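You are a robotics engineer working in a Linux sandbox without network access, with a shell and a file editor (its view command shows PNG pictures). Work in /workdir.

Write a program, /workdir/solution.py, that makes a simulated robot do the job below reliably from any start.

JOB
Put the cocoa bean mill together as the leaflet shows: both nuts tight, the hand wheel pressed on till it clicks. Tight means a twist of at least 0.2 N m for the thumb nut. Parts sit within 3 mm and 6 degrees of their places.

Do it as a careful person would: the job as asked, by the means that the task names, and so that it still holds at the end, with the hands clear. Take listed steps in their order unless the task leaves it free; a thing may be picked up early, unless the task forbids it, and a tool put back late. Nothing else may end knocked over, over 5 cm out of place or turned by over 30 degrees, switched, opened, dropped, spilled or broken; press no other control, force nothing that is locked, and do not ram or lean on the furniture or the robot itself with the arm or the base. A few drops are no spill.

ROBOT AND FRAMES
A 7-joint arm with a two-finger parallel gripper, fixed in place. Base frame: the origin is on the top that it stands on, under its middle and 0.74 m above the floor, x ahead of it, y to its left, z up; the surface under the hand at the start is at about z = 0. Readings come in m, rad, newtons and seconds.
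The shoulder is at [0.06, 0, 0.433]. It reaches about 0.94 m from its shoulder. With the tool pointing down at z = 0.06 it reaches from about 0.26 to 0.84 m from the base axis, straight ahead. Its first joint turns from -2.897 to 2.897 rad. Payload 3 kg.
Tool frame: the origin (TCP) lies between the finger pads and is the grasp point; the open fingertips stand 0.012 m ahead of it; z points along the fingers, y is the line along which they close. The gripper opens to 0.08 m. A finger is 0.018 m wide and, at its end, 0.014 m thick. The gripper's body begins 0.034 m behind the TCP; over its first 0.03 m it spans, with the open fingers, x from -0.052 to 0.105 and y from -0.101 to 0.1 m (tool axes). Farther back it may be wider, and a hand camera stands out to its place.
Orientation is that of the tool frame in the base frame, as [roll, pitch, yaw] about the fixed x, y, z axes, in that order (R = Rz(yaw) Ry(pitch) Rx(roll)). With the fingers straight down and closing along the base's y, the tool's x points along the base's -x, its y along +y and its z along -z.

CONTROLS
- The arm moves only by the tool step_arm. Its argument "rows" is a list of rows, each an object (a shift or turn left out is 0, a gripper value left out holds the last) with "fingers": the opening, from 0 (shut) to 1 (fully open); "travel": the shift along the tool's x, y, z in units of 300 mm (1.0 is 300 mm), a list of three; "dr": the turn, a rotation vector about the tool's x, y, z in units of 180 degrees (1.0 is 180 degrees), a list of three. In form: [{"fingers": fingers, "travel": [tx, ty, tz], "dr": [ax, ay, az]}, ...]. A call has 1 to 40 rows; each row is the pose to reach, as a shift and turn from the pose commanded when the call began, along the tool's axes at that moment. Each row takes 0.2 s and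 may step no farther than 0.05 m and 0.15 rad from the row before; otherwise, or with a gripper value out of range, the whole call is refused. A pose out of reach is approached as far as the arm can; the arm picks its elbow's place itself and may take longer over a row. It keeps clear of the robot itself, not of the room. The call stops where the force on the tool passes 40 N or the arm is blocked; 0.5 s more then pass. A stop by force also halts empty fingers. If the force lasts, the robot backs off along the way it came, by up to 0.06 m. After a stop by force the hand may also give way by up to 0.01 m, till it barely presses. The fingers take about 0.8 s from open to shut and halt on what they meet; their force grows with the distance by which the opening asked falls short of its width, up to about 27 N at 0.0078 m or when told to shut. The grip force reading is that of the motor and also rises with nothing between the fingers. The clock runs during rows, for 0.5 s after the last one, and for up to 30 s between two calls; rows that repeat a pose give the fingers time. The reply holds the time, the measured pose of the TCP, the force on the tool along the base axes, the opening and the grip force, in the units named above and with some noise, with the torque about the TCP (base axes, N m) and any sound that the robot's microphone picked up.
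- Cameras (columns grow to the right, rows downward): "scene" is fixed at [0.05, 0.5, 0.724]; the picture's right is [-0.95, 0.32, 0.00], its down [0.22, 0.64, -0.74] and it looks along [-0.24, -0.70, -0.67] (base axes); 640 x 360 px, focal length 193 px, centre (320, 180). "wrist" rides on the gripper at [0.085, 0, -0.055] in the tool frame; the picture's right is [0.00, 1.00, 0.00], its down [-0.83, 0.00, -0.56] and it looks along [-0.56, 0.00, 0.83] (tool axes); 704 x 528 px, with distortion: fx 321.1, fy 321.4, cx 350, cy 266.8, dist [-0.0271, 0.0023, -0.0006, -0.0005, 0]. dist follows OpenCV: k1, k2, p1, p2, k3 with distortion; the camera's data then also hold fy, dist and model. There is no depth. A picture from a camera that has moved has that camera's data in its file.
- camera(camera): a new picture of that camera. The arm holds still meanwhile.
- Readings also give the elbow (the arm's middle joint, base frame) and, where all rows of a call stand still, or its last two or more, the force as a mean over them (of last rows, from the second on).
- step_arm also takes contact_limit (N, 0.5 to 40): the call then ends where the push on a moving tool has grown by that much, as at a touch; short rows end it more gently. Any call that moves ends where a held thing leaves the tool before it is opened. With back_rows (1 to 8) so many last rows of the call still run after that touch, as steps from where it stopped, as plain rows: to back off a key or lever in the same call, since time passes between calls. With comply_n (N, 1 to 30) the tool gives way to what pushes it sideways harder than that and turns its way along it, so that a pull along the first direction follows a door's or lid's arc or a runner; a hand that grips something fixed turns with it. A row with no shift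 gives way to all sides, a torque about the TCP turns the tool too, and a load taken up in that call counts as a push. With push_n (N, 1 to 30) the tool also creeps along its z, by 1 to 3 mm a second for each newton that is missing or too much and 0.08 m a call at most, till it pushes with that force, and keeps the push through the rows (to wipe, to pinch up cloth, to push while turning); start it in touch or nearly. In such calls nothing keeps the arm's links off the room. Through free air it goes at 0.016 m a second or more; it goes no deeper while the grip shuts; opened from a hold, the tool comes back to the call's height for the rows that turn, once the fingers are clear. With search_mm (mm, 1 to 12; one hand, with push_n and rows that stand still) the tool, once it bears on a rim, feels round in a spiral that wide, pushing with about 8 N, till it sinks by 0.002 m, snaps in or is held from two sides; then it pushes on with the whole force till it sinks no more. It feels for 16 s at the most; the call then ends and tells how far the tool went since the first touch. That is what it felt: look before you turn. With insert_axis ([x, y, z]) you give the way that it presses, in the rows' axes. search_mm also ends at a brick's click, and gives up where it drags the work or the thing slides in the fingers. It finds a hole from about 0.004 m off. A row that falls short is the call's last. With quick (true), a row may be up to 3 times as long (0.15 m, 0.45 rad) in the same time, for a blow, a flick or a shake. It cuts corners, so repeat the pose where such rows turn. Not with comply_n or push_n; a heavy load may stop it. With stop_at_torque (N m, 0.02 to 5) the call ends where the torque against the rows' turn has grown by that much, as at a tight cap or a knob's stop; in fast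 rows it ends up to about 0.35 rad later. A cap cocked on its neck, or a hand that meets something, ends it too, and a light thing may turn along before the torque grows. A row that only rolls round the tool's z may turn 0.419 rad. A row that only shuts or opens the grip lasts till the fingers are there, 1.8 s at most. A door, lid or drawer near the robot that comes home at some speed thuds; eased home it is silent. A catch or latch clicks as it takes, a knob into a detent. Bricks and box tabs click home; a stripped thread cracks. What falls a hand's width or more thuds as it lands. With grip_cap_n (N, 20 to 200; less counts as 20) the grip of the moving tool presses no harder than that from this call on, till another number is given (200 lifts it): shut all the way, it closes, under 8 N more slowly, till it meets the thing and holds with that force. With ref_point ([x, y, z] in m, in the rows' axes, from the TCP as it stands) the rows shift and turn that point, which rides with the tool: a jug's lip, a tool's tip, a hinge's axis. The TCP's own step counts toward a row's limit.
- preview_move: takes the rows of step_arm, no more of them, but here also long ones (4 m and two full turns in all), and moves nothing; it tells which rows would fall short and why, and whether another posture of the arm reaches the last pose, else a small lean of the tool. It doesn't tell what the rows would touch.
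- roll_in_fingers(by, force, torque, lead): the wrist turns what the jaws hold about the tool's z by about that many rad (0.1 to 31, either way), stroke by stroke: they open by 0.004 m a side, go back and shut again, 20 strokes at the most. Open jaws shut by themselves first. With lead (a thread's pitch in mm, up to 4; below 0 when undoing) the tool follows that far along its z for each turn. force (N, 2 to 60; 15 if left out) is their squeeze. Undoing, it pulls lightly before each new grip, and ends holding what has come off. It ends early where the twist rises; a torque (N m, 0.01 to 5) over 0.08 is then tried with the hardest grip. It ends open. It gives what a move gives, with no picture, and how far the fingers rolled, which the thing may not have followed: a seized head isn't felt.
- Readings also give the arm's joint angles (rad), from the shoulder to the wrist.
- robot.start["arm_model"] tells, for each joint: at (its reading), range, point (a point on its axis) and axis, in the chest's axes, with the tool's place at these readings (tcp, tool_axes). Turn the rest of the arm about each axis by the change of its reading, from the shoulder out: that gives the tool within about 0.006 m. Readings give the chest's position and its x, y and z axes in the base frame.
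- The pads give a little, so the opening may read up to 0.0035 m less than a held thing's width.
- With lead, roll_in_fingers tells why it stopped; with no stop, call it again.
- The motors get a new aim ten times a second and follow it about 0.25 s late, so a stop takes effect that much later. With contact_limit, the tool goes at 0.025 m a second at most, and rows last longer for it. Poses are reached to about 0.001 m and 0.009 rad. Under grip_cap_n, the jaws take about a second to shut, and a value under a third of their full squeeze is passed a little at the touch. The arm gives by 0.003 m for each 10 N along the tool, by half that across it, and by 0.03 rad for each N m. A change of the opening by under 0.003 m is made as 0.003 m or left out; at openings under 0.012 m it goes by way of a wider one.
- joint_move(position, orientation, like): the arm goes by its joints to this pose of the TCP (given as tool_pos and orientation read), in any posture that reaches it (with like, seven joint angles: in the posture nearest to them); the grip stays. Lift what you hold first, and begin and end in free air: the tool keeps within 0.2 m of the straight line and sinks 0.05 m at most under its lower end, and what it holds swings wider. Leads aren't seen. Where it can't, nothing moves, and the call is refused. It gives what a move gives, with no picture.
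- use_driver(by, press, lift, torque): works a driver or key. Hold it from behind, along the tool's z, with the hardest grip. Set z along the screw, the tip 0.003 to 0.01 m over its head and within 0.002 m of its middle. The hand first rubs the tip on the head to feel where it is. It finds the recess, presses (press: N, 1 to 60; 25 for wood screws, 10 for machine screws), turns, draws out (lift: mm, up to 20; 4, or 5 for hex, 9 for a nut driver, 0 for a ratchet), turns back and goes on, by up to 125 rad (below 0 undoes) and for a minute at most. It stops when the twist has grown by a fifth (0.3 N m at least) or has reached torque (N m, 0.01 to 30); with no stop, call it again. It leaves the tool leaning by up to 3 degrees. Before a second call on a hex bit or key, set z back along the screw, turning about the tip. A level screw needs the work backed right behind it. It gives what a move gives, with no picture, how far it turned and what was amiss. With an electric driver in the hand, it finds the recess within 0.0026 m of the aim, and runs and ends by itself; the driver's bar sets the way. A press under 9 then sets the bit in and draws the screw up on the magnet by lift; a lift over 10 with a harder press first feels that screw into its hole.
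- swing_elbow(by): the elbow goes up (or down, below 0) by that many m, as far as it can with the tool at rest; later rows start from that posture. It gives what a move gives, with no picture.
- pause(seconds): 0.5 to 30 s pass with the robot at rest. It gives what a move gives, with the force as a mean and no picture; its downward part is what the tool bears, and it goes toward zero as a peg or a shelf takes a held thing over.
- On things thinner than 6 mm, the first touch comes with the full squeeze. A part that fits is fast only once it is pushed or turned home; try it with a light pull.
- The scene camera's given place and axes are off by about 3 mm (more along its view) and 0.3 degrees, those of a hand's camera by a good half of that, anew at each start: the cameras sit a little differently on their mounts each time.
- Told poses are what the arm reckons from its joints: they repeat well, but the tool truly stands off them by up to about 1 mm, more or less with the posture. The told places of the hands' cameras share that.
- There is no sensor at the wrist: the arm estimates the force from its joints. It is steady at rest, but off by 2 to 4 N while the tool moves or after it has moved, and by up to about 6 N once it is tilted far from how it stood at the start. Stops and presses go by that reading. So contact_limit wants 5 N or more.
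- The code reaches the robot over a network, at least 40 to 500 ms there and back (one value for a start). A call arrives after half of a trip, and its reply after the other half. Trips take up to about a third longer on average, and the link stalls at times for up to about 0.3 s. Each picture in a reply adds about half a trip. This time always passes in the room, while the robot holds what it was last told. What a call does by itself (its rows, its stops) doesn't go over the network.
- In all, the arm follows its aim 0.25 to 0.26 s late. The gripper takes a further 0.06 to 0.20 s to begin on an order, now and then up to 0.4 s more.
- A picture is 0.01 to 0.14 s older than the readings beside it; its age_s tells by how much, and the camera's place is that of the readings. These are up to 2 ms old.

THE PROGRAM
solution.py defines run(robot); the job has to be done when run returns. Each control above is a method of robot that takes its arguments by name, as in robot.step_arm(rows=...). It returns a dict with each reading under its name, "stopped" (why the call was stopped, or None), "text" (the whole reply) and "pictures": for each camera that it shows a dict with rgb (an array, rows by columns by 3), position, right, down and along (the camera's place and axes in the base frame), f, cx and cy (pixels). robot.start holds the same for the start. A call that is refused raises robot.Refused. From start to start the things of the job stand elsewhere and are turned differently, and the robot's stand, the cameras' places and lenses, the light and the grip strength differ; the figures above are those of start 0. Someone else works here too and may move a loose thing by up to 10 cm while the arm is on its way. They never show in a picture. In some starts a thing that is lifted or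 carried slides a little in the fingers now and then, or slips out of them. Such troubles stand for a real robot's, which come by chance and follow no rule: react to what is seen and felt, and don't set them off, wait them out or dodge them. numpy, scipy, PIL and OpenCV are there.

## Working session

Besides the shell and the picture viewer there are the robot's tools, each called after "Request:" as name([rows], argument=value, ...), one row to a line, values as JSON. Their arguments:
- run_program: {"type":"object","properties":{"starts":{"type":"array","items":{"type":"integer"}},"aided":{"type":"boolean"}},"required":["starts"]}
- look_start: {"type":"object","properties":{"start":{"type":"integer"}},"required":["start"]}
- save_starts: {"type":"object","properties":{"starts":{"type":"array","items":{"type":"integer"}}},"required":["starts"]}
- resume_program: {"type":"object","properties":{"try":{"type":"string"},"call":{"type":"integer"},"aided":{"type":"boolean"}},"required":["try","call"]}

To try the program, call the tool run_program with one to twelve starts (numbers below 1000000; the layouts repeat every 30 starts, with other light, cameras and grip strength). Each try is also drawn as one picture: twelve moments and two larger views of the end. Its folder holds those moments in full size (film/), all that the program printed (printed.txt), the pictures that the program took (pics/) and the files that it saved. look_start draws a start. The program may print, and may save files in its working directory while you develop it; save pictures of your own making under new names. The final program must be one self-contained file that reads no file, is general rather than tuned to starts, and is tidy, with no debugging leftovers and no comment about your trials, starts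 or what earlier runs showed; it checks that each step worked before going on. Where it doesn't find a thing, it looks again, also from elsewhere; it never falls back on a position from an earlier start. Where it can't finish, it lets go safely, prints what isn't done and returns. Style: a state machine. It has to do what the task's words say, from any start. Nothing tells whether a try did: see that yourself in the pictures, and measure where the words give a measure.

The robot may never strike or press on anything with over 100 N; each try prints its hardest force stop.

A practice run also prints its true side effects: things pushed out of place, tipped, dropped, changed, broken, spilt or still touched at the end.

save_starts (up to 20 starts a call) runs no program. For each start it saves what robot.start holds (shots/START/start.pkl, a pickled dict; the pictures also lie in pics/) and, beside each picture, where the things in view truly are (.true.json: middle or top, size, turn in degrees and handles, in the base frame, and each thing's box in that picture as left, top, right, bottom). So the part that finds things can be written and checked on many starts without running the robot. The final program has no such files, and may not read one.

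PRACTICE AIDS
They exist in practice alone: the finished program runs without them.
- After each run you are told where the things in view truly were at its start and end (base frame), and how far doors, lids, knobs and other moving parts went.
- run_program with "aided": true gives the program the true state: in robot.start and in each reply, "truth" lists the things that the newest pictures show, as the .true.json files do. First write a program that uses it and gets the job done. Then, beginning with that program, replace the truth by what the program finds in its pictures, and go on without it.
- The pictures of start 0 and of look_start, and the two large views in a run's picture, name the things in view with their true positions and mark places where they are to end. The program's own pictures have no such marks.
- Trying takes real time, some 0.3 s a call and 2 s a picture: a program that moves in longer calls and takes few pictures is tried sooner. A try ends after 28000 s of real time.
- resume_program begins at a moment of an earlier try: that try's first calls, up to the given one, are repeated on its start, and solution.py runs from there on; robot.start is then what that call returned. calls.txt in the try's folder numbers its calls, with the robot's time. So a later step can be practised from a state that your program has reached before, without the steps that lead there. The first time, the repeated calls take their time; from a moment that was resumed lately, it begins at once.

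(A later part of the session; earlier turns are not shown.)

View /workdir/tmp/a.png

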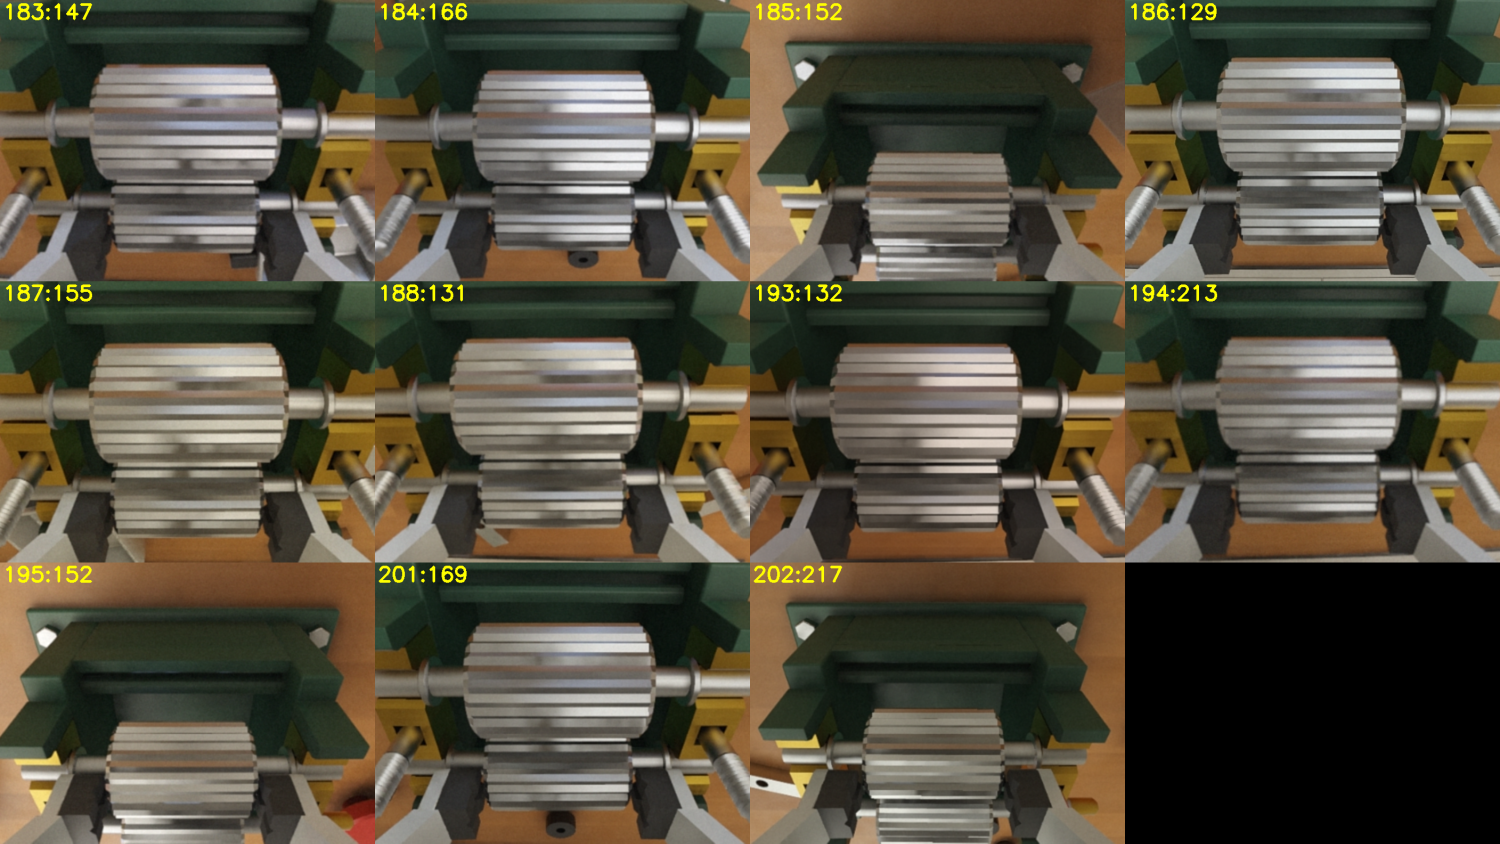

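View /workdir/tmp/f0.png

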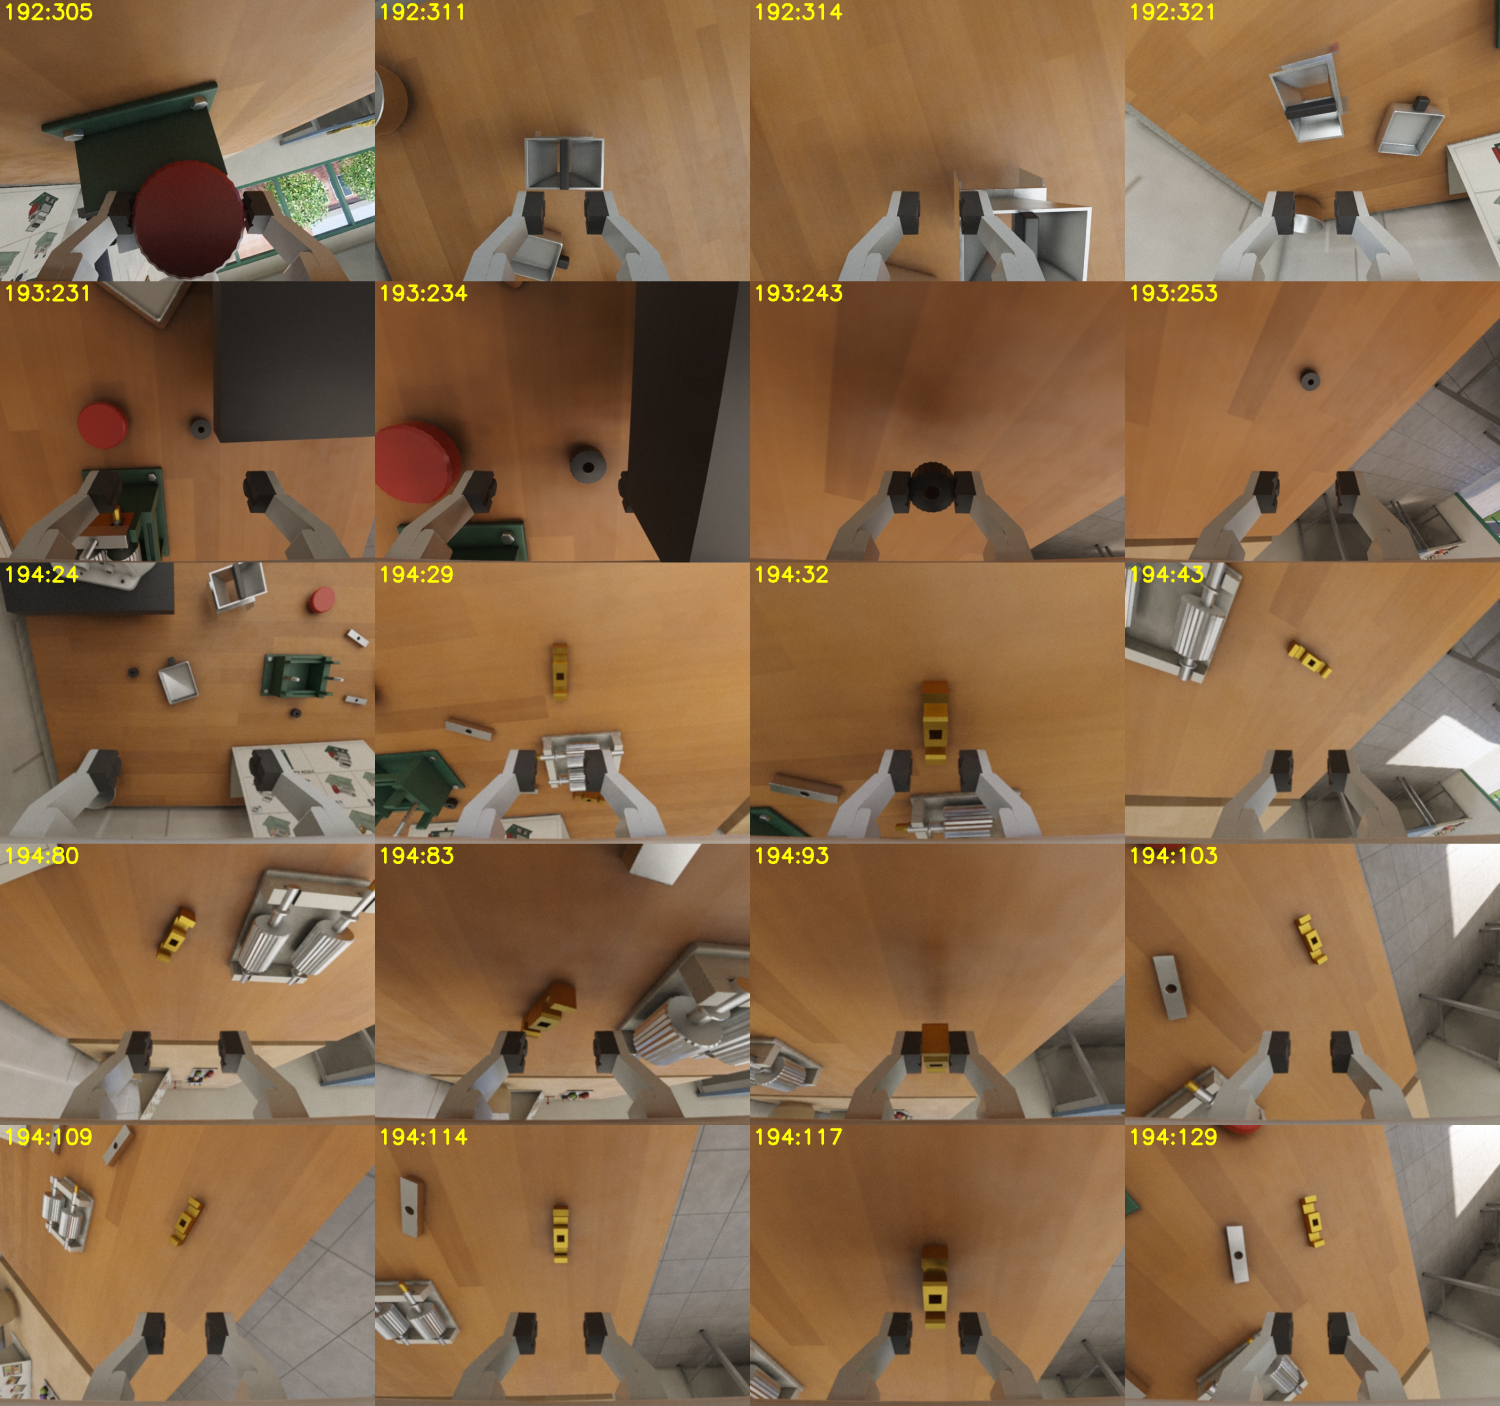

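View /workdir/tmp/f1.png

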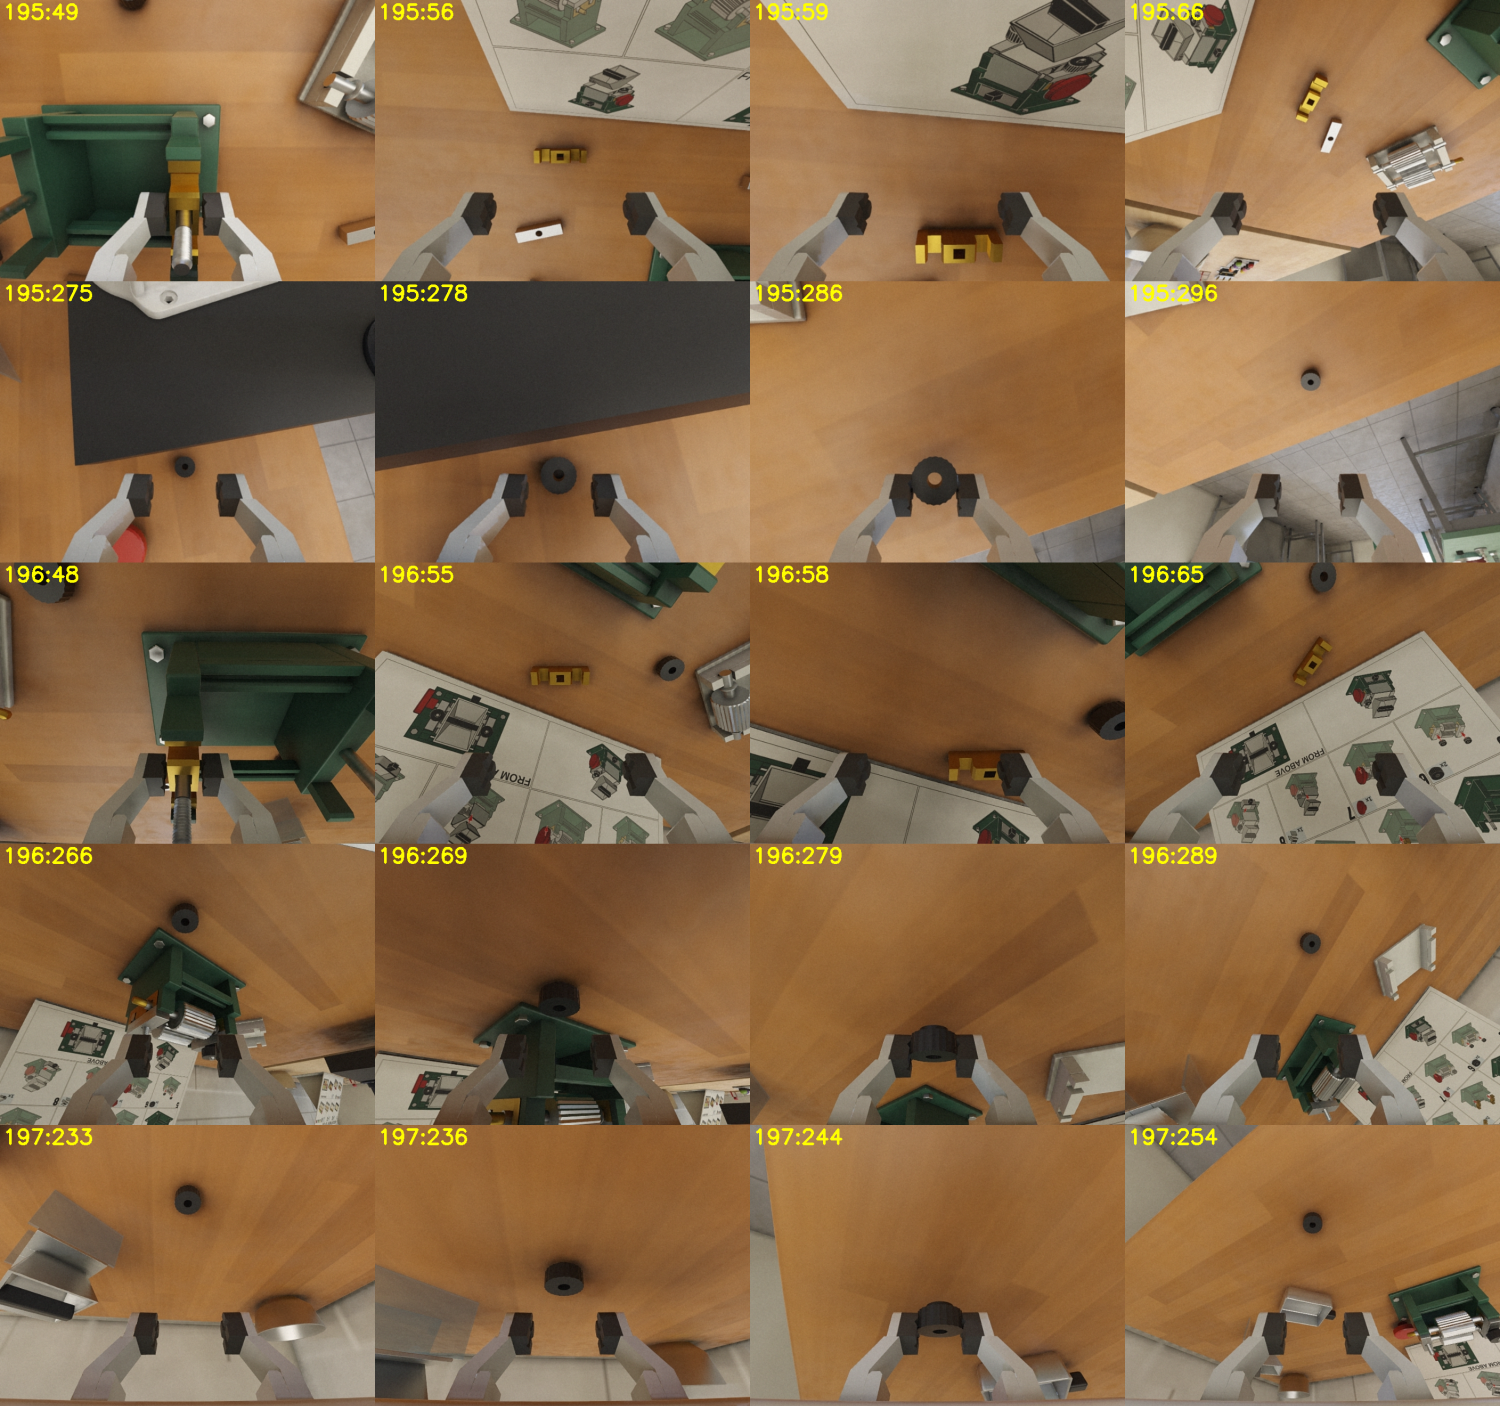

